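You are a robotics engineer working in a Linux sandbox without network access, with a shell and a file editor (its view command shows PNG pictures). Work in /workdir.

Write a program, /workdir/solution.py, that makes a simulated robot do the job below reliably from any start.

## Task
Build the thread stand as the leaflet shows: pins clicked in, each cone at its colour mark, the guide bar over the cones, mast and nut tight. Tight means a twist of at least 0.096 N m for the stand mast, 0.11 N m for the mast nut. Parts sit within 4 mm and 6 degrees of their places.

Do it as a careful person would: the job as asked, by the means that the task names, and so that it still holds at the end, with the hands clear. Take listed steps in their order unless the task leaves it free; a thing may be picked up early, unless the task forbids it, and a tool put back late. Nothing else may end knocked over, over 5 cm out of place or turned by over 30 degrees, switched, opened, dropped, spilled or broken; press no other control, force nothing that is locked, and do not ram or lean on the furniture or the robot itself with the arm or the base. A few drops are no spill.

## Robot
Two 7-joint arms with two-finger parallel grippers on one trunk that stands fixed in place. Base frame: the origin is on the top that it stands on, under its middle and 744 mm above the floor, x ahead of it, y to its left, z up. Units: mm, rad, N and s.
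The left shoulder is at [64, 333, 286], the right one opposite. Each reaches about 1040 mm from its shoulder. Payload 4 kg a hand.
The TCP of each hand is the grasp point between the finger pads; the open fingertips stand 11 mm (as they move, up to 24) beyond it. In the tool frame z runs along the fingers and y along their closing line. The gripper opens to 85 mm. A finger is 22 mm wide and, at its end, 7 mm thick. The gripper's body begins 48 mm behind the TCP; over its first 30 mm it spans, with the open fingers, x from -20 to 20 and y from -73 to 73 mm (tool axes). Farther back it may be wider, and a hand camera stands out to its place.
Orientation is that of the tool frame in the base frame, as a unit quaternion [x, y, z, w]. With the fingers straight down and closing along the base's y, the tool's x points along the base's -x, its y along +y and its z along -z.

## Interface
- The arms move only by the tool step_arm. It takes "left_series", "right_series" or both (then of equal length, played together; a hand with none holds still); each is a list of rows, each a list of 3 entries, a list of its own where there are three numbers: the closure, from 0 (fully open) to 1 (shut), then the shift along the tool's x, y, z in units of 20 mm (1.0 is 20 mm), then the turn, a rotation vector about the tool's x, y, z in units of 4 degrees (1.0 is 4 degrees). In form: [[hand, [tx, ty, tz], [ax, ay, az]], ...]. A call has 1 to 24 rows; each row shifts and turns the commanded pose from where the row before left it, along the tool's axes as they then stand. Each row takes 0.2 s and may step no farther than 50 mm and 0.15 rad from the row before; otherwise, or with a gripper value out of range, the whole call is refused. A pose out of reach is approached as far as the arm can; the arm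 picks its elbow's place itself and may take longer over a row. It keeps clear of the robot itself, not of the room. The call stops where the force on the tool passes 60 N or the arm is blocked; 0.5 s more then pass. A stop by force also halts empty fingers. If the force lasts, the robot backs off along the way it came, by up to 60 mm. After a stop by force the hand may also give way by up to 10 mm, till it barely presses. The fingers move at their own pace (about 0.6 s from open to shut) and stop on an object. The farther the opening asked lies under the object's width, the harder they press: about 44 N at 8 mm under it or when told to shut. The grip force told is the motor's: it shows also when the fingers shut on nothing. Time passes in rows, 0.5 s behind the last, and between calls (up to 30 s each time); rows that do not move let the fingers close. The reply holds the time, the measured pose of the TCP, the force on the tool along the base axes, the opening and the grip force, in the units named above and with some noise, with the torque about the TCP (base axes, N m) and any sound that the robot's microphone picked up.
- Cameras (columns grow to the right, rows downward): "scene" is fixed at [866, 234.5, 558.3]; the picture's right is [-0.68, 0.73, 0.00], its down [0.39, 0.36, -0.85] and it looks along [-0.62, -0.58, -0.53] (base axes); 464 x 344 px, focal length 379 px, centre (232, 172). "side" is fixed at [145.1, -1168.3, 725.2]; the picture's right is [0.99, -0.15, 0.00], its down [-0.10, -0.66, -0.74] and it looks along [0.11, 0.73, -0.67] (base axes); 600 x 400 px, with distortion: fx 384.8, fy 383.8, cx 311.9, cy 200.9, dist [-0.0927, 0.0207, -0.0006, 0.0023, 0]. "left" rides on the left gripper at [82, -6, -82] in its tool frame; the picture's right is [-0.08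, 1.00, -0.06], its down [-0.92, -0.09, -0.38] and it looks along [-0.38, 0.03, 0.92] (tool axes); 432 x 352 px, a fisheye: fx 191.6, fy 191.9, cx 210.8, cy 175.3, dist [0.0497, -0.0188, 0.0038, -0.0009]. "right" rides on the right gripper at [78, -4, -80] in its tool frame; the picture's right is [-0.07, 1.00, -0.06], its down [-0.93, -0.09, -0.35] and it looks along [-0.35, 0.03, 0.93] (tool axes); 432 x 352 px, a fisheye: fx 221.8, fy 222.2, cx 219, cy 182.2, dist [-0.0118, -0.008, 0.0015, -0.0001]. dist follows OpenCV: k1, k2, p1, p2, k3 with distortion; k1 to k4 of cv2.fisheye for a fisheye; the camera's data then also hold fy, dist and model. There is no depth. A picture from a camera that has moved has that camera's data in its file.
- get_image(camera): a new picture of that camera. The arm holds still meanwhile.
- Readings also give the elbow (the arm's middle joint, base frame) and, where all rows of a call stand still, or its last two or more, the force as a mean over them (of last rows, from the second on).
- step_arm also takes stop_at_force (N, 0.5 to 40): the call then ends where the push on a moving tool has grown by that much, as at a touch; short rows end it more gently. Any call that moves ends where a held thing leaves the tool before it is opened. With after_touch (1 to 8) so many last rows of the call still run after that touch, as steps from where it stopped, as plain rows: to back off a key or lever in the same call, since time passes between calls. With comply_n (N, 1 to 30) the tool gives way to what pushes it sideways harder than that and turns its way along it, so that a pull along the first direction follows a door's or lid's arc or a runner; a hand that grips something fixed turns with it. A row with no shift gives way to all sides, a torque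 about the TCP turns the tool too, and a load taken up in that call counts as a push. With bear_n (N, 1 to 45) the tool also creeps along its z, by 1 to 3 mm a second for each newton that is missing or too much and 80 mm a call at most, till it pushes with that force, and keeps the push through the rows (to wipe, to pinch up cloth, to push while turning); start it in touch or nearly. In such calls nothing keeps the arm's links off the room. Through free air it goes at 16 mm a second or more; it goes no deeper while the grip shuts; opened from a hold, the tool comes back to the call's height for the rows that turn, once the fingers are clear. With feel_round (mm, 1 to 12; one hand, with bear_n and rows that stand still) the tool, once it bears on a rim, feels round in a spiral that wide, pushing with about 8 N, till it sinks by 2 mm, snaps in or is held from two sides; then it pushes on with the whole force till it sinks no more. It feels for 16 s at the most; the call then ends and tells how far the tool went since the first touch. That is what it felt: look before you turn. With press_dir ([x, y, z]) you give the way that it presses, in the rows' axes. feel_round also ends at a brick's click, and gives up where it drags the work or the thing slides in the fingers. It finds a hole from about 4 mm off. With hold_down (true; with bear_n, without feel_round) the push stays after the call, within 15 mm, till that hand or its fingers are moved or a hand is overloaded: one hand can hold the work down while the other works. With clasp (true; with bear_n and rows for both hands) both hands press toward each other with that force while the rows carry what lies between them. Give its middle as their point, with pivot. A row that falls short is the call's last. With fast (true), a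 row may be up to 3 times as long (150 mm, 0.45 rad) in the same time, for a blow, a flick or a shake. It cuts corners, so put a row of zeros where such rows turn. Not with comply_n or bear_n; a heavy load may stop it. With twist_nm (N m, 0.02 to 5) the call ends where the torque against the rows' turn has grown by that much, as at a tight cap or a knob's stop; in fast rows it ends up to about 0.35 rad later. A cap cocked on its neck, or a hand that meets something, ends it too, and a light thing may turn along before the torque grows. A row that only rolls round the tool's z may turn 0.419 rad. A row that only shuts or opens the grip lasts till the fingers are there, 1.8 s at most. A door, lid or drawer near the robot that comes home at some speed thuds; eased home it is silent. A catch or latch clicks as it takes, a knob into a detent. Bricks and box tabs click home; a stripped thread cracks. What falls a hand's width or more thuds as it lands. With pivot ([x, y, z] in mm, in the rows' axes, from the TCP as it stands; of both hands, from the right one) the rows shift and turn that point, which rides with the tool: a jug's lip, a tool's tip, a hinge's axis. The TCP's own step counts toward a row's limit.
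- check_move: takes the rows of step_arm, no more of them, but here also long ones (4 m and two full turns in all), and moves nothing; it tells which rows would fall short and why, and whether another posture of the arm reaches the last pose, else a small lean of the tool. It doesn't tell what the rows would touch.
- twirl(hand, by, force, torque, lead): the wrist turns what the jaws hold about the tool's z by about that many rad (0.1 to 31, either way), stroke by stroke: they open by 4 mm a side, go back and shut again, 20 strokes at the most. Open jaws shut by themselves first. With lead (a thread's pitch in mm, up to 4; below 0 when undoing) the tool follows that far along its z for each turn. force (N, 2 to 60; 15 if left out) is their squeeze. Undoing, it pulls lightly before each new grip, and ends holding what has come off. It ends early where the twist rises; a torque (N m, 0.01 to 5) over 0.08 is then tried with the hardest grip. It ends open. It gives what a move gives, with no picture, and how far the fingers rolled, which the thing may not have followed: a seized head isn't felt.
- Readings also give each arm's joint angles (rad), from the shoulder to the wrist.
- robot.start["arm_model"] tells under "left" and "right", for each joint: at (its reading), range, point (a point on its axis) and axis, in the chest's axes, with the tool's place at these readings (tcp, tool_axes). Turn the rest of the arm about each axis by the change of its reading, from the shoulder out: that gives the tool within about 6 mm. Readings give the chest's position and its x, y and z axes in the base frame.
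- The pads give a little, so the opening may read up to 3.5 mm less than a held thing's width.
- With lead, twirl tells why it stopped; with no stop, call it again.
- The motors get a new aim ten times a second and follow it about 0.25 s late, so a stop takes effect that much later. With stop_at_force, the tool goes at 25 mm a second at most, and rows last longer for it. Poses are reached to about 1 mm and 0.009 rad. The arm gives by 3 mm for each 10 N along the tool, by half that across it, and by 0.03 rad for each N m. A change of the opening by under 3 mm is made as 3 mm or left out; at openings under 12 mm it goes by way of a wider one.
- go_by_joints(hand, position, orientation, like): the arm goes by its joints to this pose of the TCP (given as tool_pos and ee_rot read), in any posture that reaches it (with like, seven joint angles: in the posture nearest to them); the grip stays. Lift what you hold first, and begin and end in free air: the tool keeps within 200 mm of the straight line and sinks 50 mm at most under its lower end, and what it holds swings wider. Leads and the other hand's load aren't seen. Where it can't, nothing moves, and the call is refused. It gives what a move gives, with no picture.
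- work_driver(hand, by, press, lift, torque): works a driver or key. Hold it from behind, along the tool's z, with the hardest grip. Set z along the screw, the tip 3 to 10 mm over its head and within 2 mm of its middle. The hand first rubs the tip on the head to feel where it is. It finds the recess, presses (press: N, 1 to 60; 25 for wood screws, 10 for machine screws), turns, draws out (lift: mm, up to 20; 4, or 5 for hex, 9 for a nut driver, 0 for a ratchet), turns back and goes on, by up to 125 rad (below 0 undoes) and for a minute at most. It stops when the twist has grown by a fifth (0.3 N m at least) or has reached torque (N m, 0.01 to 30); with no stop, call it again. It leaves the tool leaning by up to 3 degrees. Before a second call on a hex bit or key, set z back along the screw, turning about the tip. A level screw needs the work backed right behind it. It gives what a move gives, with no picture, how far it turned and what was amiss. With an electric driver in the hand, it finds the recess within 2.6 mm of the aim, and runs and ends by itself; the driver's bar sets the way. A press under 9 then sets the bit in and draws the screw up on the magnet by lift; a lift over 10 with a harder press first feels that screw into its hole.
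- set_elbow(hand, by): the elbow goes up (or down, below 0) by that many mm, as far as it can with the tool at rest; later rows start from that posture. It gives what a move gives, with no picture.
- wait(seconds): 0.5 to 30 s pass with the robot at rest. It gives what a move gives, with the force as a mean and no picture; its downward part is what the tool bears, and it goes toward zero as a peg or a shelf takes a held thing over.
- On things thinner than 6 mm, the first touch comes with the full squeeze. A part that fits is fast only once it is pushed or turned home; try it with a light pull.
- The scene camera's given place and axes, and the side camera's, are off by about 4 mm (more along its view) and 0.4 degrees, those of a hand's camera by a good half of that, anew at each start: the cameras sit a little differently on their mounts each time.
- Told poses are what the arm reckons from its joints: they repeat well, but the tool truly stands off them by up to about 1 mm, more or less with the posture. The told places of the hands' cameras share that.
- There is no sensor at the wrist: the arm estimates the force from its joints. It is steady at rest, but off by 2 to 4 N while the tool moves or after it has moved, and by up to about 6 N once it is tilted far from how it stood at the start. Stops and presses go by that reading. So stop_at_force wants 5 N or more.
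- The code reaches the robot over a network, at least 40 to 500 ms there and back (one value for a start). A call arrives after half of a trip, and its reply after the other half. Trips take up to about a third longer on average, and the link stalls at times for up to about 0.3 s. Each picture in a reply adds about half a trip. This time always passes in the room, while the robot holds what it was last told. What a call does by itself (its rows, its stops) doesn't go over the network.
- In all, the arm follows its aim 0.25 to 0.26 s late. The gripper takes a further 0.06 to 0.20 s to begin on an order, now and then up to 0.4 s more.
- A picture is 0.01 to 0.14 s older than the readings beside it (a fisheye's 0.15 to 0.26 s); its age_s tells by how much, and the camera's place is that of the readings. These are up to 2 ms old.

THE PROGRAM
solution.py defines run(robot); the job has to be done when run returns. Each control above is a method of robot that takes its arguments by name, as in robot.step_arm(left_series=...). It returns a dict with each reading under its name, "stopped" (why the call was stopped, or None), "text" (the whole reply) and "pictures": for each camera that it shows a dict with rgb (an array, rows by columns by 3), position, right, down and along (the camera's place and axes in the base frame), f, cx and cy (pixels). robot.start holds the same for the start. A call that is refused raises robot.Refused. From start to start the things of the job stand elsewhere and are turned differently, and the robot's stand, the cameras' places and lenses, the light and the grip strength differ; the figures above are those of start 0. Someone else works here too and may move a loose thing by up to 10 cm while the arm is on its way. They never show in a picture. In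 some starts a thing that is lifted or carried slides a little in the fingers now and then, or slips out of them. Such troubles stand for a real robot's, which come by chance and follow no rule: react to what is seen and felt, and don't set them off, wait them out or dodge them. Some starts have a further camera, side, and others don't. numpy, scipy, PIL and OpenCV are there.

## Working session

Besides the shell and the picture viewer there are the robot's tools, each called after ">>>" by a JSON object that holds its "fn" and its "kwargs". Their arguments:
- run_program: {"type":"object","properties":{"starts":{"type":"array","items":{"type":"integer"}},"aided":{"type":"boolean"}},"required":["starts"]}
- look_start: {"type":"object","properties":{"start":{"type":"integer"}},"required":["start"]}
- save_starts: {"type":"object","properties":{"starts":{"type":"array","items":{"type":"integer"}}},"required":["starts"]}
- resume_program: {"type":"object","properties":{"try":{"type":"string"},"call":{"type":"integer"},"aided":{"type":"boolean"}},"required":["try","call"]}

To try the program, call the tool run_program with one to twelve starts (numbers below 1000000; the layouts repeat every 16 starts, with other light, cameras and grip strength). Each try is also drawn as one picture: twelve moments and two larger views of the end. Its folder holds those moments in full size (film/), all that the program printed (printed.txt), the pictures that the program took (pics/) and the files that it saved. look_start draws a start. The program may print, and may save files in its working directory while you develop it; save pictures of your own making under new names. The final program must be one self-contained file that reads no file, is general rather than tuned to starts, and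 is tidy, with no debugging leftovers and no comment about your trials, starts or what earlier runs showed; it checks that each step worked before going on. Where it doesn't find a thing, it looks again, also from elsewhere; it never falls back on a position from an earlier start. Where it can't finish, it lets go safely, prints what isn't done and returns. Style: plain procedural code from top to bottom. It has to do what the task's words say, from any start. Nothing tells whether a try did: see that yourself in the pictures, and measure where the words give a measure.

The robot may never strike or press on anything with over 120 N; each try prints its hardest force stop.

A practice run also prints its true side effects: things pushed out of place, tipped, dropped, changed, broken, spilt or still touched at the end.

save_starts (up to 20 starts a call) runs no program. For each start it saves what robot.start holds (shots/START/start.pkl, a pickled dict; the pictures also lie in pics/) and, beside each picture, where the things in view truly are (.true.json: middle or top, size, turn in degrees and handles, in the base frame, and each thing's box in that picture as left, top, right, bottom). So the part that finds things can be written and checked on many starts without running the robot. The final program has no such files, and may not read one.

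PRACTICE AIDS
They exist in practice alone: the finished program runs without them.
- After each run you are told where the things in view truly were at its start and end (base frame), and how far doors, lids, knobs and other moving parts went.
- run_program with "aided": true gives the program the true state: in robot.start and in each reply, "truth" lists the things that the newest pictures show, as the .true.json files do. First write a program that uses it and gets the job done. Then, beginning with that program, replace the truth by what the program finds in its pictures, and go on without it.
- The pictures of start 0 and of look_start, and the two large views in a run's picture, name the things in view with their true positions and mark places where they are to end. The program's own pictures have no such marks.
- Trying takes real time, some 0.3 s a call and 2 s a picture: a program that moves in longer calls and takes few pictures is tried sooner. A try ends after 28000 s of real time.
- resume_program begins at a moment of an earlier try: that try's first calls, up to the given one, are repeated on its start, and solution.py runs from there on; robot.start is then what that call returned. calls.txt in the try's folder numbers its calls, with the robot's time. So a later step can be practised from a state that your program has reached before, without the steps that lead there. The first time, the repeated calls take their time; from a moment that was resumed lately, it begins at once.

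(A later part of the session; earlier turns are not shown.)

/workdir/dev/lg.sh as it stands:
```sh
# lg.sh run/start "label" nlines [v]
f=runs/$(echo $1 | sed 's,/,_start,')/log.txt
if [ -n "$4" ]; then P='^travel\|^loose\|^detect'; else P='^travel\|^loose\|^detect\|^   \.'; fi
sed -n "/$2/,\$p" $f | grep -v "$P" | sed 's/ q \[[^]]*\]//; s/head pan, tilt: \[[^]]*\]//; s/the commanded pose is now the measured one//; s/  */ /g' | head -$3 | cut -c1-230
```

```bash
cd /workdir && sh dev/lg.sh 013/5 "===== nut" 130 v | cut -c1-200
```

```text
===== nut 0.0 0
 wall 62756
plan nut 0.0 (3.532284427108345, 60.0, 0)
 . 1111.4 r [200.0, -376.7, 256.5] F [-1.5, -0.3, -0.6] g 42.0 0.1
 . 1112.6 r [200.0, -376.7, 256.5] F [-1.7, -0.3, -0.5] g 42.0 0.1
 . 1115.6 r [301.8, -226.0, 207.2] F [-0.1, -0.1, -0.1] g 42.0 0.0
 . 1118.5 r [212.1, -6.0, 111.5] F [0.3, 0.7, 1.1] g 42.0 0.0
 . 1119.8 r [211.1, -6.5, 61.0] F [-0.2, 0.4, 1.8] g 42.0 0.2
 . 1120.9 r [211.1, -6.1, 61.4] F [-0.2, 0.8, 1.3] g 42.0 0.0
 view 69
hover nut 0.55 [0.16 0.08 0. ]
 . 1122.5 r [211.5, -5.8, 53.0] F [-0.3, 0.5, 1.4] g 42.0 0.0
 . 1124.5 r [211.5, -6.1, 25.5] F [-0.8, 0.2, 1.8] g 42.0 0.1
 . 1126.0 r [211.5, -6.0, 25.9] F [-0.7, 0.2, 2.5] g 27.1 30.9
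 . 1127.2 r [211.9, -6.2, 55.5] F [-1.1, -0.4, -0.7] g 27.1 30.6
gap 27.1 27.52
put 3.52 81.63 0 0
 . 1128.4 r [212.5, -7.3, 81.1] F [0.2, 1.3, -0.6] g 27.1 30.3
 . 1132.1 r [308.1, -226.1, 198.7] F [-0.3, 1.0, 0.0] g 27.1 30.1
 . 1135.8 r [200.0, -377.4, 266.2] F [-1.1, 1.1, -0.8] g 27.1 31.2
 . 1136.9 r [200.3, -377.3, 266.1] F [-1.1, 1.2, -0.9] g 26.9 31.3
 . 1137.9 r [200.3, -377.3, 266.2] F [-1.1, 1.2, -0.9] g 26.9 30.4
 view 70
stand 0.73 [-0.01 0.19 0. ] -0.01
held 0.44 [0.52 0.16 0. ] free 0.51 [ 1.01 0.55 -0.5 ] [0.38 0.65 0. ]
 . 1139.6 r [199.7, -375.9, 247.2] F [-0.6, -0.2, 0.4] g 26.9 30.7
 . 1140.7 r [200.1, -377.5, 243.8] F [-1.5, 0.0, 0.6] g 26.9 30.9
 . 1141.7 r [200.3, -377.7, 238.8] F [-1.0, -0.1, -0.2] g 26.9 30.2
off [ 0.39 -0.74 2.6 ]
 . 1143.3 r [200.1, -377.1, 230.2] F [0.1, 0.9, 1.4] g 26.9 37.1 stopped in row 1 (right hand): the force on the tool changed by as much as was asked; the commanded pose now lies on the row's line, as
depth 5.99 over home [ 0.3 -0.11 5.8 ]
 . 1146.8 r [200.7, -376.4, 230.6] F [1.2, 2.9, 4.4] g 26.9 37.2
 . 1148.5 r [200.7, -376.3, 230.6] F [-0.1, -0.1, 0.2] g 36.7 0.0
 . 1152.0 r [199.8, -377.3, 229.5] F [-0.9, 0.3, 0.1] g 36.7 0.1
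 . 1153.9 r [199.4, -377.1, 230.4] F [-1.8, -0.1, 1.4] g 36.7 0.2
 . 1155.2 r [200.3, -377.1, 230.3] F [-0.8, -0.1, 0.4] g 27.1 22.3
 . 1157.1 r [200.3, -376.9, 230.4] F [0.3, 0.3, 0.1] g 27.1 22.1 stopped in row 3 (right hand): the torque grew by the amount asked; 
 . 1158.6 r [200.3, -376.9, 230.3] F [-0.4, 0.3, -0.7] g 36.5 0.1
 . 1160.2 r [200.2, -376.4, 231.1] F [-0.5, -0.4, -1.1] g 36.5 0.0
 . 1166.6 r [200.2, -376.4, 230.7] F [-1.1, 0.8, 0.1] g 40.8 0.1 fingers rolled: 0.698 strokes: 1
 . 1172.9 r [200.5, -376.3, 230.6] F [-0.7, 0.4, -0.9] g 40.8 0.1 fingers rolled: 0.698 strokes: 1
 . 1174.2 r [200.3, -376.8, 230.6] F [-1.0, 1.0, -0.6] g 36.7 0.0
 . 1177.7 r [200.4, -376.2, 230.0] F [-1.1, 1.0, -0.3] g 36.7 0.1
 . 1180.7 r [199.4, -376.7, 230.1] F [-0.9, 0.5, -0.3] g 36.7 0.0
 . 1182.0 r [200.1, -376.9, 229.1] F [-0.5, -0.4, -0.1] g 26.9 18.2
 . 1185.5 r [200.0, -376.8, 229.4] F [1.9, 3.2, 3.9] g 26.9 18.3
 . 1187.1 r [200.1, -376.7, 229.4] F [-1.4, 0.2, -0.6] g 37.2 0.0
 . 1190.6 r [199.1, -377.1, 228.7] F [-0.2, 0.2, -0.6] g 37.2 0.1
 . 1191.9 r [199.2, -376.9, 228.8] F [-0.1, 0.1, -0.5] g 37.2 0.0
 . 1193.3 r [200.1, -377.1, 228.8] F [-0.1, 0.5, -0.2] g 27.1 22.6
 . 1194.7 r [200.1, -377.0, 228.9] F [-0.3, -0.1, 0.4] g 27.1 21.9 stopped in row 2 (right hand): the torque grew by the amount asked; 
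 . 1196.0 r [200.1, -377.0, 228.8] F [-1.0, 0.3, 0.3] g 36.5 0.1
 . 1198.1 r [200.5, -377.1, 228.7] F [-0.8, -0.9, -0.5] g 36.5 0.1
 . 1204.4 r [200.5, -377.0, 228.7] F [0.0, -0.2, 0.3] g 41.3 0.0 fingers rolled: 0.698 strokes: 1
 . 1210.5 r [200.3, -376.9, 228.6] F [-0.3, -0.9, 0.0] g 41.3 0.1 fingers rolled: 0.698 strokes: 1
 . 1211.7 r [200.3, -376.9, 228.6] F [-0.2, -0.9, 0.2] g 37.2 0.1
 . 1215.1 r [200.5, -376.9, 228.5] F [-1.3, 0.0, 0.5] g 37.2 0.2
 . 1218.5 r [199.3, -377.1, 229.0] F [-0.3, -0.3, 0.7] g 37.2 0.1
 . 1219.7 r [199.8, -377.2, 229.2] F [1.4, -0.7, 0.8] g 27.1 19.7
 . 1221.0 r [199.8, -377.0, 229.2] F [-0.3, -0.7, -0.9] g 27.1 19.8 stopped in row 2 (right hand): the torque grew by the amount asked; 
 . 1222.3 r [199.8, -377.0, 229.1] F [-1.1, -0.3, -1.1] g 36.5 0.1
 . 1224.5 r [200.0, -377.2, 229.5] F [-1.1, 0.5, -1.1] g 36.5 0.1
 . 1230.9 r [200.2, -376.5, 229.5] F [-1.1, -0.2, -0.9] g 40.8 0.2 fingers rolled: 0.698 strokes: 1
 . 1237.2 r [200.2, -376.5, 229.5] F [-1.4, 0.5, -0.6] g 40.8 0.0 fingers rolled: 0.698 strokes: 1
 . 1238.5 r [200.2, -376.5, 229.4] F [-1.5, 0.5, -0.4] g 36.7 0.1
 . 1241.9 r [200.2, -377.3, 229.6] F [-1.2, -0.3, -0.6] g 36.7 0.2
 . 1245.9 r [199.8, -377.0, 229.0] F [-0.7, 1.8, 0.3] g 36.7 0.0
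 . 1247.2 r [199.9, -377.0, 229.0] F [1.3, 2.1, 0.3] g 26.9 18.2
 . 1249.4 r [199.9, -376.7, 229.1] F [-0.6, 1.6, 0.1] g 26.9 18.6 stopped in row 4 (right hand): the torque grew by the amount asked; 
 . 1250.7 r [199.9, -376.7, 229.1] F [-1.4, 1.4, 0.0] g 37.2 0.0
 . 1252.1 r [200.0, -376.6, 228.8] F [-0.9, 0.6, -0.4] g 37.2 0.1
 . 1258.4 r [200.1, -376.5, 228.8] F [-1.0, 0.9, 0.4] g 41.3 0.1 fingers rolled: 0.698 strokes: 1
 . 1265.0 r [200.1, -376.7, 228.9] F [-1.2, -0.3, -0.6] g 41.3 0.1 fingers rolled: 0.698 strokes: 1
 . 1266.2 r [200.2, -376.8, 228.9] F [-1.2, -0.4, -0.6] g 36.5 0.1
 . 1269.6 r [199.8, -377.2, 229.0] F [-1.2, 1.6, -0.1] g 36.5 0.0
 . 1273.4 r [199.2, -377.1, 228.4] F [-1.2, 0.7, -0.6] g 36.5 0.0
 . 1274.8 r [199.9, -377.3, 228.6] F [0.1, 0.1, -0.5] g 27.1 20.4
 . 1276.2 r [199.9, -377.1, 228.6] F [-0.5, 0.1, 1.0] g 27.1 20.3 stopped in row 3 (right hand): the torque grew by the amount asked; 
 . 1277.7 r [199.9, -377.1, 228.5] F [-1.3, 0.4, 0.2] g 36.5 0.0
 . 1279.6 r [200.3, -377.3, 228.7] F [-1.1, 1.3, -0.6] g 36.5 0.0
 . 1285.7 r [200.3, -376.9, 228.4] F [0.2, 0.1, -0.6] g 40.8 0.1 fingers rolled: 0.698 strokes: 1
 . 1292.0 r [200.2, -377.0, 228.4] F [-0.7, 0.3, -0.4] g 40.8 0.0 fingers rolled: 0.698 strokes: 1
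 . 1293.2 r [200.2, -376.9, 228.4] F [-0.6, 0.2, -0.4] g 36.7 0.0
 . 1296.5 r [200.1, -377.1, 228.5] F [-2.0, 0.5, -0.2] g 36.7 0.1
 . 1300.0 r [199.6, -377.3, 228.2] F [-1.5, 1.5, -0.6] g 36.7 0.0
 . 1301.5 r [200.2, -377.3, 227.3] F [-0.1, 2.1, 0.5] g 26.4 18.6
 . 1304.9 r [200.3, -376.3, 227.7] F [2.5, 2.9, 3.2] g 26.4 18.9
 . 1306.6 r [200.4, -376.2, 227.6] F [-1.4, -0.7, -0.4] g 37.2 0.1
 . 1310.1 r [199.6, -377.0, 226.9] F [0.1, -0.2, -0.2] g 37.2 0.1
 . 1311.3 r [199.6, -376.6, 227.8] F [-0.4, 0.3, -0.1] g 37.2 0.0
 . 1312.6 r [200.1, -376.7, 227.8] F [-0.2, 1.2, -0.6] g 27.1 22.3
 . 1313.7 r [200.1, -376.7, 227.8] F [-1.3, 0.6, 0.9] g 27.1 22.1 stopped in row 2 (right hand): the torque grew by the amount asked; 
 . 1315.0 r [200.0, -376.6, 227.8] F [-1.8, 0.3, -0.3] g 36.5 0.1
 . 1317.1 r [200.3, -376.5, 227.7] F [-1.2, 0.0, -0.1] g 36.5 0.1
 . 1323.5 r [200.3, -376.3, 227.6] F [-0.6, 1.3, 0.5] g 41.3 0.0 fingers rolled: 0.698 strokes: 1
 . 1330.1 r [200.2, -376.3, 227.5] F [0.0, 0.8, 0.2] g 41.3 0.1 fingers rolled: 0.698 strokes: 1
 . 1331.3 r [200.2, -376.3, 227.5] F [0.0, 1.0, 0.1] g 36.5 0.0
 . 1334.8 r [200.2, -377.1, 227.9] F [-0.7, 0.3, -0.5] g 36.5 0.0
 . 1337.5 r [200.1, -377.0, 227.6] F [-1.8, 0.5, 0.5] g 36.5 0.2
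 . 1338.8 r [200.0, -376.9, 227.6] F [0.7, 0.8, -0.2] g 27.6 22.2
 . 1340.0 r [200.1, -376.9, 227.7] F [-0.7, -0.6, -0.2] g 27.6 22.4 stopped in row 2 (right hand): the torque grew by the amount asked; 
 . 1341.3 r [200.1, -376.8, 227.6] F [-1.4, -0.3, -0.2] g 36.5 0.2
 . 1343.5 r [200.3, -376.8, 227.4] F [-0.3, 0.7, -0.3] g 36.5 0.0
 . 1350.1 r [200.4, -376.8, 227.6] F [-1.3, 0.4, 0.6] g 41.3 0.0 fingers rolled: 0.698 strokes: 1
 . 1356.4 r [200.4, -376.6, 227.6] F [0.1, -0.5, 0.8] g 41.3 0.0 fingers rolled: 0.698 strokes: 1
 . 1357.7 r [200.4, -376.6, 227.6] F [0.1, -0.5, 0.7] g 36.5 0.1
 . 1361.1 r [200.2, -377.1, 227.8] F [-0.3, 0.4, 0.2] g 36.5 0.0
 . 1364.1 r [199.3, -377.2, 227.8] F [-0.9, 0.5, 1.1] g 36.5 0.0
 . 1365.4 r [199.8, -377.3, 227.9] F [0.5, -0.3, 1.2] g 27.1 20.4
 . 1368.8 r [200.4, -376.2, 228.2] F [0.0, 3.5, 7.5] g 27.1 20.3
 . 1370.5 r [200.5, -376.1, 228.1] F [-0.9, 0.2, -0.2] g 36.5 0.1
 . 1373.9 r [199.7, -377.0, 226.7] F [-1.1, 1.7, -0.4] g 36.5 0.1
 . 1375.0 r [199.7, -376.8, 227.8] F [-1.3, 0.5, -1.1] g 36.5 0.0
 . 1376.5 r [200.1, -377.0, 227.8] F [-0.8, 0.4, -1.2] g 26.4 18.5
 . 1379.9 r [200.2, -376.5, 228.0] F [1.6, 3.2, 4.1] g 26.4 18.8
 . 1381.6 r [200.3, -376.5, 228.0] F [-0.9, 0.1, -0.6] g 37.2 0.1
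 . 1385.0 r [199.9, -376.7, 226.6] F [-0.8, -0.4, 0.1] g 37.2 0.1
 . 1386.2 r [199.4, -376.6, 228.0] F [-1.0, 0.0, 0.5] g 37.2 0.0
 . 1387.7 r [200.1, -376.9, 228.1] F [-0.5, 0.5, 0.4] g 27.1 22.2
 . 1389.2 r [200.2, -376.8, 228.1] F [0.7, -0.2, 0.9] g 27.1 21.6 stopped in row 2 (right hand): the torque grew by the amount asked; 
 . 1390.5 r [200.1, -376.8, 228.0] F [0.0, 0.0, 0.5] g 36.5 0.1
 . 1392.4 r [200.9, -376.2, 227.8] F [0.1, 0.4, 0.2] g 36.5 0.1
 . 1398.8 r [200.3, -376.7, 228.0] F [-1.2, 1.1, 0.6] g 40.8 0.1 fingers rolled: 0.698 strokes: 1
 . 1405.1 r [200.2, -376.6, 228.0] F [-0.7, 1.2, -0.1] g 40.8 0.1 fingers rolled: 0.698 strokes: 1
 . 1406.4 r [200.2, -376.6, 227.9] F [-0.8, 1.0, -0.1] g 36.7 0.1
 . 1409.8 r [200.5, -376.7, 228.1] F [-0.6, 0.4, 0.5] g 36.7 0.1
 . 1412.2 r [199.7, -376.8, 227.7] F [-1.6, 1.5, 0.4] g 36.7 0.1
 . 1413.4 r [200.0, -376.8, 227.8] F [0.7, 0.7, -0.2] g 26.9 18.6
 . 1414.5 r [200.1, -376.9, 227.8] F [-0.3, 1.5, 0.7] g 26.9 18.7 stopped in row 1 (right hand): the torque grew by the amount asked; 
 . 1415.7 r [200.1, -376.9, 227.7] F [-0.9, 1.3, 0.6] g 37.2 0.0
```

```bash
cd /workdir && sh dev/lg.sh 013/5 "===== mast" 75 v | cut -c1-260
```

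```text
===== mast 0.0 0
 wall 61321
plan mast 0.0 (3.522387861505702, 60.00001571283398, 0)
 . 155.6 r [305.7, -48.3, 259.5] F [-1.0, -1.2, 1.0] g 29.5 0.0
 . 156.7 r [305.7, -48.3, 259.5] F [-0.9, -1.2, 1.0] g 29.5 0.0
 . 158.3 r [195.3, -76.8, 260.2] F [1.2, 0.3, -0.5] g 29.5 0.1
 . 159.4 r [196.0, -76.9, 235.7] F [0.7, 0.9, 0.6] g 29.5 0.1
 . 160.4 r [195.9, -76.9, 235.7] F [0.7, 0.8, 0.7] g 29.5 0.0
 view 15
hover mast 0.43 [0.21 0.45 0. ]
 . 162.1 r [196.0, -76.5, 227.6] F [-0.5, -0.2, -0.6] g 29.5 0.1
 . 164.9 r [195.5, -76.2, 179.5] F [-0.6, 0.6, 0.2] g 29.5 0.1
 . 166.3 r [195.5, -76.0, 179.5] F [-0.6, 0.5, 0.4] g 15.6 35.0
 . 167.8 r [196.0, -76.4, 209.7] F [-2.0, 0.0, -2.3] g 15.6 34.3
gap 15.6 15.72
put 3.52 81.47 0 0
 . 168.9 r [195.8, -77.0, 235.3] F [-0.6, 0.1, -1.4] g 15.6 34.1
 . 172.5 r [262.2, -251.3, 243.7] F [0.3, -0.1, -2.0] g 15.6 34.7
 . 176.2 r [201.0, -377.7, 239.5] F [0.4, 0.5, -1.5] g 15.6 34.7
 . 177.2 r [201.1, -377.6, 239.5] F [0.7, 0.6, -1.4] g 15.6 34.9
 . 178.3 r [201.1, -377.6, 239.5] F [0.5, 0.6, -1.4] g 15.6 34.8
 view 16
stand 0.73 [-0.56 0.39 0. ] -0.09
held 0.56 [ 0.3 0.75 -0. ] free 0.61 [-1.46 0.79 1.68] [ 0.05 -0.12 -0. ]
 . 180.0 r [198.6, -375.9, 222.1] F [-2.7, -1.4, -1.2] g 15.6 34.4
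 . 181.1 r [199.9, -377.4, 217.3] F [-0.9, -1.1, -1.0] g 15.6 34.9
 . 182.1 r [198.7, -377.0, 212.8] F [-0.4, 0.2, -1.6] g 15.6 34.9
off [-0.61 -0.21 2.69]
 . 184.0 r [200.4, -377.0, 198.2] F [-0.9, 0.1, 0.9] g 15.6 35.4 stopped in row 1 (right hand): the force on the tool changed by as much as was asked; the commanded pose now lies on the row's line, as far along as the tool got
depth 11.91 over home [ 1.09 -0.21 4.8 ]
 . 186.2 r [200.0, -376.7, 198.3] F [0.3, -0.3, -1.3] g 15.6 34.7 stopped in row 4 (right hand): the torque grew by the amount asked; 
 . 187.5 r [200.0, -376.7, 198.2] F [-0.2, -0.2, -1.3] g 24.7 0.0
 . 189.0 r [199.7, -376.7, 198.7] F [-0.8, 0.6, 0.1] g 24.7 0.0
 . 195.4 r [199.9, -376.2, 198.5] F [-0.3, -0.6, 0.1] g 24.5 0.1 fingers rolled: 0.698 strokes: 1
 . 201.8 r [200.3, -376.0, 198.3] F [-0.7, -0.4, 0.4] g 24.5 0.1 fingers rolled: 0.698 strokes: 1
 . 208.1 r [200.4, -376.2, 198.2] F [-0.6, 0.2, 0.4] g 24.5 0.0 fingers rolled: 0.698 strokes: 1
 . 209.2 r [200.4, -376.2, 198.2] F [-0.6, -0.1, 0.4] g 24.5 0.0
 . 213.0 r [200.0, -376.7, 198.2] F [-1.0, -1.2, 0.4] g 24.5 0.0
 . 217.1 r [200.0, -376.9, 198.5] F [-0.6, -0.4, 0.7] g 24.5 0.0
 . 218.5 r [200.2, -377.0, 198.6] F [0.5, -0.2, 1.1] g 15.6 20.1
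 . 221.6 r [200.4, -376.4, 198.5] F [-1.0, -0.8, 1.4] g 15.6 20.6 stopped in row 8 (right hand): the torque grew by the amount asked; 
 . 222.8 r [200.3, -376.4, 198.4] F [-1.2, -0.4, 0.7] g 24.7 0.1
 . 224.1 r [200.4, -376.4, 198.4] F [0.4, 0.7, 0.1] g 24.7 0.1
 . 230.4 r [200.4, -376.6, 198.3] F [-0.8, -0.5, -1.1] g 24.5 0.2 fingers rolled: 0.698 strokes: 1
 . 236.8 r [200.3, -376.7, 198.5] F [0.1, -1.1, -0.4] g 24.5 0.1 fingers rolled: 0.698 strokes: 1
 . 243.1 r [200.7, -376.7, 198.3] F [-1.0, -0.2, -0.9] g 24.5 0.1 fingers rolled: 0.698 strokes: 1
 . 244.1 r [200.7, -376.7, 198.3] F [-1.0, -0.3, -0.8] g 24.5 0.2
 . 248.0 r [200.2, -376.7, 198.0] F [-1.2, -0.2, -0.8] g 24.5 0.0
 . 252.0 r [200.5, -377.1, 197.6] F [-1.2, 0.0, 0.4] g 24.5 0.1
 . 253.5 r [200.5, -377.1, 197.8] F [-1.0, -0.1, 0.6] g 15.6 21.4
 . 256.8 r [200.9, -376.2, 197.8] F [-1.3, 2.5, 5.3] g 15.6 21.2
 . 258.5 r [200.9, -376.1, 197.8] F [-0.4, -0.2, -0.3] g 24.7 0.0
 . 261.9 r [200.2, -376.8, 196.7] F [-0.5, -0.6, -0.3] g 24.7 0.0
 . 263.1 r [200.3, -376.8, 196.9] F [-0.6, -0.4, -0.1] g 24.7 0.0
 . 265.1 r [200.4, -376.9, 198.0] F [-1.5, 0.9, 2.1] g 15.6 22.1
 . 266.3 r [200.4, -376.9, 198.0] F [-1.8, -1.6, -0.4] g 15.6 22.4 stopped in row 2 (right hand): the torque grew by the amount asked; 
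 . 267.6 r [200.5, -376.8, 197.9] F [-1.1, -1.6, -0.6] g 24.7 0.1
 . 269.7 r [200.3, -376.5, 198.0] F [-0.9, 0.3, -0.3] g 24.7 0.1
 . 276.0 r [200.6, -376.5, 198.1] F [-0.2, 0.9, -0.5] g 24.5 0.0 fingers rolled: 0.698 strokes: 1
 . 282.2 r [200.4, -376.5, 197.9] F [-0.9, 1.0, -1.8] g 24.5 0.1 fingers rolled: 0.698 strokes: 1
 . 288.3 r [200.3, -376.4, 197.9] F [0.9, 0.6, -0.1] g 24.5 0.0 fingers rolled: 0.698 strokes: 1
 . 289.3 r [200.3, -376.4, 197.9] F [0.8, 0.6, -0.2] g 24.5 0.0
 . 293.2 r [200.4, -376.4, 197.8] F [-0.2, -0.2, 0.0] g 24.5 0.1
 . 297.1 r [200.3, -376.7, 197.2] F [-0.9, -0.4, 0.8] g 24.5 0.1
 . 298.6 r [200.3, -376.7, 197.3] F [-0.4, -0.3, 0.9] g 15.6 20.9
 . 299.7 r [200.5, -376.6, 197.3] F [0.3, 0.8, 0.5] g 15.6 20.5 stopped in row 2 (right hand): the torque grew by the amount asked; 
 . 301.0 r [200.5, -376.6, 197.3] F [0.2, 1.0, 0.6] g 24.7 0.0
 . 303.2 r [200.4, -376.5, 197.2] F [-0.6, -0.5, -0.1] g 24.7 0.0
 . 309.6 r [200.5, -376.7, 197.2] F [-0.3, -1.2, -0.8] g 24.5 0.0 fingers rolled: 0.698 strokes: 1
 . 316.4 r [200.5, -376.5, 197.2] F [-0.4, 0.4, -0.1] g 24.5 0.1 fingers rolled: 0.698 strokes: 1
 . 323.2 r [200.5, -376.4, 197.3] F [-0.4, -0.6, -0.3] g 24.5 0.2 fingers rolled: 0.698 strokes: 1
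 . 324.3 r [200.5, -376.4, 197.3] F [-0.4, -0.5, -0.4] g 24.5 0.0
 . 328.2 r [200.0, -376.6, 197.4] F [-0.5, 0.8, -0.1] g 24.5 0.1
 . 330.3 r [199.9, -377.3, 196.4] F [0.2, -0.6, -0.5] g 24.5 0.0
 . 331.8 r [200.2, -377.3, 196.6] F [0.8, -0.4, -1.0] g 15.6 21.4
```

```bash
cd /workdir && for s in 5 6 11; do echo "--- $s"; sh dev/lg.sh 013/$s "===== bar" 400 | grep -v wall | cut -c1-200; sh dev/lg.sh 013/$s "===== nut" 400 v | tail -18 | cut -c1-250; done; cat runs/013_start5/printed.txt
```

```text
--- 5
===== bar 0.0 0
plan bar 0.0 (4.8442898866930015, 339.5406451542674, 0)
 view 66
hover bar 0.67 [-0.2 0.21 0.16]
gap 19.7 19.65
put 2.69 260.3 0 0
 view 67
stand 0.75 [-1.48 0.73 0. ] -0.12
held 0.59 [0.11 0.1 0. ] free 0.62 [-0.09 0.11 0.29] [ 0.02 -0.55 0. ]
off [-0.27 0.06 3.49]
depth 19.71 over home [ 0.03 -0.04 -0.06]
 view 68
stand 0.73 [-0.08 -0.07 0. ] 0.01
placed 0.49 [-0.03 0.06 0.62]
===== nut 0.0 0
plan nut 0.0 (3.532284427108345, 60.0, 0)
 view 69
hover nut 0.55 [0.16 0.08 0. ]
gap 27.1 27.52
put 3.52 81.63 0 0
 view 70
stand 0.73 [-0.01 0.19 0. ] -0.01
held 0.44 [0.52 0.16 0. ] free 0.51 [ 1.01 0.55 -0.5 ] [0.38 0.65 0. ]
off [ 0.39 -0.74 2.6 ]
depth 5.99 over home [ 0.3 -0.11 5.8 ]
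 view 71
stand 0.71 [0.68 0.48 0. ] 0.11
placed 0.49 [ 0.3 -0.67 2.67]
 . 1418.0 r [200.4, -376.5, 228.4] F [-1.2, 0.9, 0.0] g 37.2 0.0
 . 1424.8 r [200.3, -376.5, 228.4] F [-1.1, 0.0, -1.0] g 41.3 0.1 fingers rolled: 0.698 strokes: 1
 . 1431.2 r [200.5, -376.6, 228.2] F [-1.2, 1.2, 0.6] g 41.3 0.0 fingers rolled: 0.698 strokes: 1
 . 1432.4 r [200.5, -376.6, 228.1] F [-1.3, 1.1, 0.7] g 37.2 0.0
 . 1435.8 r [200.2, -376.8, 228.3] F [-1.1, 0.5, -0.3] g 37.2 0.2
 . 1437.4 r [200.0, -377.4, 227.8] F [-1.4, 0.4, 0.6] g 37.2 0.1
 . 1438.8 r [199.9, -377.4, 227.9] F [1.7, 0.1, 0.7] g 27.1 22.1
 . 1440.2 r [199.9, -377.4, 227.9] F [-0.9, -0.7, 0.5] g 26.9 20.9 stopped in row 2 (right hand): the torque grew by the amount asked; 
 . 1441.5 r [199.9, -377.4, 227.9] F [-1.3, 0.3, 0.3] g 37.2 0.1
 . 1443.6 r [199.8, -377.4, 228.6] F [-1.2, -0.1, -1.0] g 36.7 0.1
 . 1456.6 r [200.3, -376.7, 228.7] F [-0.5, 1.3, -0.1] g 40.8 0.0 fingers rolled: 0.035 strokes: 2 stopped: the twist at the wrist rose to the torque asked for
 . 1457.7 r [200.3, -376.7, 228.7] F [-0.6, 1.4, -0.1] g 40.8 0.1
 . 1458.7 r [200.2, -376.6, 255.8] F [-1.4, 0.8, -0.6] g 40.8 0.0
 . 1459.8 r [200.1, -376.7, 255.6] F [-1.3, 0.8, -0.6] g 40.8 0.0
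 view 71
stand 0.71 [0.68 0.48 0. ] 0.11
placed 0.49 [ 0.3 -0.67 2.67]
 . 1461.8 r [199.9, -376.7, 315.7] F [-1.0, 0.9, -1.1] g 40.8 0.1
--- 6
===== bar 0.0 0
plan bar 0.0 (4.618109743323424, 11.366590915014246, 0)
 view 73
hover bar 0.73 [0.4 0.08 0.16]
gap 18.7 18.79
put 2.89 280.58 0 0
 view 74
stand 0.68 [-0.63 0.16 0. ] -0.16
held 0.67 [-0.15 0.17 0. ] free 0.71 [-0.19 0.25 -0.51] [ 0.03 -0.67 -0. ]
off [ 0.03 -0.42 2.97]
depth 19.13 over home [ 0.43 0.28 -0.34]
 view 75
stand 0.75 [0.2 0.16 0. ] 0.01
placed 0.6 [ 0.54 0.42 -0.07]
===== nut 0.0 0
plan nut 0.0 (3.528881302900322, 90.0, 0)
 view 76
hover nut 0.56 [ 0.62 -0.29 0. ]
gap 25.9 26.3
put 3.52 103.93 0 0
 view 77
stand 0.69 [-0.36 -0.36 0. ] 0.06
held 0.51 [-0.38 -0.03 0. ] free 0.51 [ 0.21 0.04 -0.85] [-0.04 -0.16 -0. ]
off [0.43 0.26 2.95]
depth 6.55 over home [ 0.43 -0.24 4.72]
 view 78
stand 0.71 [0.44 0.32 0. ] 0.06
placed 0.47 [ 0.35 -0.21 1.88]
 . 1232.8 l [221.7, 341.2, 217.1] F [-1.4, 3.2, -0.3] g 35.5 0.1
 . 1238.9 l [221.6, 340.7, 217.2] F [-0.7, 2.5, 0.8] g 39.1 0.1 fingers rolled: 0.698 strokes: 1
 . 1245.1 l [221.6, 340.7, 217.1] F [-1.6, 3.0, 1.0] g 39.1 0.0 fingers rolled: 0.698 strokes: 1
 . 1245.9 l [221.6, 340.8, 217.1] F [-1.6, 3.0, 0.9] g 34.8 0.1
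 . 1248.9 l [221.8, 340.5, 217.0] F [-1.4, 0.6, 0.5] g 34.8 0.0
 . 1252.3 l [221.1, 340.9, 217.2] F [-0.4, 2.0, 1.1] g 35.3 0.2
 . 1254.0 l [221.3, 340.9, 217.2] F [0.1, 1.8, 1.3] g 25.9 24.7
 . 1256.9 l [221.4, 341.0, 217.0] F [-0.4, 0.9, 1.8] g 25.2 23.2 stopped in row 10 (left hand): the torque grew by the amount asked; 
 . 1257.9 l [221.4, 341.0, 216.9] F [0.2, 1.0, 1.6] g 35.5 0.0
 . 1259.2 l [222.1, 340.8, 216.7] F [1.6, 1.5, -0.3] g 35.5 0.2
 . 1271.2 l [222.1, 340.9, 216.7] F [-0.2, 2.6, 2.6] g 39.6 0.1 fingers rolled: 0.017 strokes: 2 stopped: the twist at the wrist rose to the torque asked for
 . 1272.0 l [222.1, 340.9, 216.7] F [-0.2, 2.5, 2.7] g 39.6 0.1
 . 1272.9 l [221.9, 341.1, 245.1] F [0.2, 1.9, 0.5] g 39.6 0.0
 . 1273.7 l [222.0, 341.1, 245.4] F [0.4, 1.9, 1.0] g 39.6 0.1
 view 78
stand 0.71 [0.44 0.32 0. ] 0.06
placed 0.47 [ 0.35 -0.21 1.88]
 . 1275.0 l [222.0, 341.2, 305.7] F [0.6, 2.5, -0.6] g 39.6 0.0
--- 11
===== bar 0.0 0
plan bar 0.0 (3.9908727122919885, 356.6743187442288, 0)
 view 66
hover bar 0.75 [0.05 0.12 0.06]
gap 19.1 19.38
put 2.3 264.91 0 0
 view 67
stand 0.75 [-0.48 0.45 0. ] -0.17
held 0.62 [-0.44 -0.05 0. ] free 0.67 [-0.31 0.01 -0.52] [ 0.04 -0.2 -0. ]
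off [-0.3 -0.15 3.42]
depth 19.38 over home [ 0.3 0.45 -0. ]
 view 68
stand 0.74 [0.02 0.31 0. ] -0.01
placed 0.62 [ 0.45 0.14 -0.17]
===== nut 0.0 0
plan nut 0.0 (3.526789344874127, 75.0, 0)
 view 69
hover nut 0.66 [ 0.05 -0.31 0. ]
gap 26.5 27.13
put 3.52 78.28 0 0
 view 70
stand 0.72 [-0.37 -0.42 0. ] -0.01
held 0.52 [-0.1 -0.13 0. ] free 0.53 [ 0.08 -0.18 -0.25] [0.06 0.06 0. ]
off [ 0.18 -0.01 3.13]
depth 5.87 over home [ 0.18 -0.31 5.76]
 view 71
stand 0.72 [0.67 0.25 0. ] 0.07
placed 0.52 [ 0.13 -0.4 1.92]
 . 1325.2 r [216.9, -392.8, 229.6] F [-0.8, -1.8, -0.6] g 35.9 0.1
 . 1331.5 r [217.1, -393.1, 229.5] F [-2.3, 0.1, 0.0] g 39.3 0.1 fingers rolled: 0.698 strokes: 1
 . 1338.0 r [217.0, -393.1, 229.5] F [-0.7, -0.9, 1.9] g 39.3 0.1 fingers rolled: 0.698 strokes: 1
 . 1339.4 r [217.0, -393.1, 229.4] F [-0.6, -1.0, 1.9] g 36.3 0.0
 . 1342.6 r [216.7, -393.4, 228.8] F [-0.9, -1.5, -0.8] g 36.3 0.1
 . 1346.2 r [216.6, -393.5, 228.9] F [-0.5, -2.5, 0.0] g 36.3 0.0
 . 1347.5 r [216.8, -393.5, 229.1] F [-1.3, -2.6, -0.3] g 26.5 26.8
 . 1350.5 r [216.5, -392.6, 228.7] F [-2.1, -2.1, -1.4] g 26.0 27.7 stopped in row 10 (right hand): the torque grew by the amount asked; 
 . 1351.6 r [216.5, -392.6, 228.7] F [-2.2, -2.5, -0.8] g 36.3 0.1
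 . 1353.0 r [216.9, -393.3, 228.7] F [-0.1, -3.9, -0.4] g 36.3 0.0
 . 1365.2 r [216.8, -393.2, 228.6] F [-2.1, -1.6, 0.3] g 40.7 0.1 fingers rolled: 0.017 strokes: 2 stopped: the twist at the wrist rose to the torque asked for
 . 1366.1 r [216.8, -393.2, 228.6] F [-2.0, -1.6, 0.4] g 40.7 0.0
 . 1367.0 r [216.8, -393.1, 256.6] F [-1.3, -1.0, 0.8] g 40.7 0.1
 . 1368.0 r [216.7, -393.1, 256.4] F [-1.3, -1.0, 0.8] g 40.7 0.1
 view 71
stand 0.72 [0.67 0.25 0. ] 0.07
placed 0.52 [ 0.13 -0.4 1.92]
 . 1369.5 r [216.4, -392.9, 316.7] F [-1.3, -0.9, 1.1] g 40.7 0.1
```

```bash
cd /workdir && grep -h "fingers rolled" runs/009*/log.txt runs/012*/log.txt | sed 's/ q \[[^]]*\]//; s/head pan, tilt: \[[^]]*\]//' | cut -c1-330 | head -24; grep -h "fingers rolled" runs/013*/log.txt | grep -o "stopped.*" | sed 's/[0-9.]\+/N/g' | sort | uniq -c
```

```text
   . 232.8 r [222.4, -400.4, 195.0] F [1.3, 2.1, 2.4] g 24.7 0.0  fingers rolled: 15.533 strokes: 6
   . 296.4 r [222.0, -400.3, 192.0] F [1.8, 3.1, 0.9] g 24.7 0.2  fingers rolled: 10.105 strokes: 6 stopped: the twist at the wrist rose to the torque asked for
   . 222.1 l [197.2, 308.7, 192.8] F [-0.5, 0.7, -0.8] g 24.0 0.2 fingers rolled: 15.01 strokes: 6
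   . 301.0 l [197.4, 309.0, 189.0] F [-1.4, -0.4, -0.2] g 22.8 0.0 fingers rolled: 15.045 strokes: 7 stopped: the twist at the wrist rose to the torque asked for
   . 237.1 r [303.4, -620.5, 183.4] F [-0.8, 2.7, -0.5] g 23.6 0.1 fingers rolled: 16.581 strokes: 6
   . 314.9 r [303.7, -619.8, 180.7] F [-0.3, 1.9, -0.2] g 22.9 0.0 fingers rolled: 13.701 strokes: 7 stopped: the twist at the wrist rose to the torque asked for
   . 229.1 r [223.2, -400.3, 195.6] F [0.9, 1.2, 0.5] g 24.7 0.2  fingers rolled: 15.533 strokes: 6
   . 292.7 r [221.6, -399.8, 192.9] F [1.5, 2.3, -0.1] g 24.7 0.1  fingers rolled: 10.105 strokes: 6 stopped: the twist at the wrist rose to the torque asked for
   . 256.6 r [211.6, -369.6, 188.7] F [-0.4, 1.4, -1.8] g 24.1 0.1 fingers rolled: 15.184 strokes: 6
   . 319.0 r [212.7, -369.5, 187.1] F [-0.2, 1.4, -1.7] g 24.1 0.1 fingers rolled: 9.652 strokes: 6 stopped: the twist at the wrist rose to the torque asked for
   . 1260.0 r [212.6, -369.3, 222.0] F [0.6, 2.0, -1.5] g 38.9 0.1 fingers rolled: 15.708 strokes: 6
   . 1321.5 r [212.2, -369.5, 220.8] F [-0.3, 2.1, -2.9] g 38.9 0.0 fingers rolled: 5.76 strokes: 7
   . 1384.9 r [212.2, -368.8, 220.2] F [0.9, 2.2, -1.3] g 38.9 0.0 fingers rolled: 5.76 strokes: 7
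   . 1454.2 r [212.5, -369.8, 219.2] F [0.3, 2.7, -2.3] g 38.9 0.0 fingers rolled: 4.887 strokes: 8 stopped: the twist at the wrist rose to the torque asked for
   . 215.4 l [197.4, 308.4, 180.4] F [-0.6, 0.8, -0.8] g 23.6 0.1 fingers rolled: 11.711 strokes: 6
   . 272.1 l [196.9, 308.5, 179.0] F [-1.3, 1.3, -0.7] g 14.8 34.6 fingers rolled: 6.493 strokes: 8 stopped: the arm has no room for the strokes
   . 233.7 l [248.5, 299.2, 188.4] F [-0.3, 1.8, 1.4] g 24.0 0.0 fingers rolled: 15.359 strokes: 6
   . 295.5 l [249.0, 299.3, 186.2] F [-0.7, -0.1, 1.3] g 24.0 0.1 fingers rolled: 9.652 strokes: 6 stopped: the twist at the wrist rose to the torque asked for
   . 232.3 r [303.0, -621.0, 182.4] F [0.9, 2.9, 0.6] g 23.6 0.0 fingers rolled: 16.581 strokes: 6
   . 308.9 r [303.1, -620.6, 179.2] F [-1.7, 0.2, 1.2] g 22.9 0.0 fingers rolled: 13.701 strokes: 7 stopped: the twist at the wrist rose to the torque asked for
      2 stopped: the grip shut on nothing
      1 stopped: the jaws are shut, and hold nothing
     15 stopped: the twist at the wrist rose to the torque asked for
```

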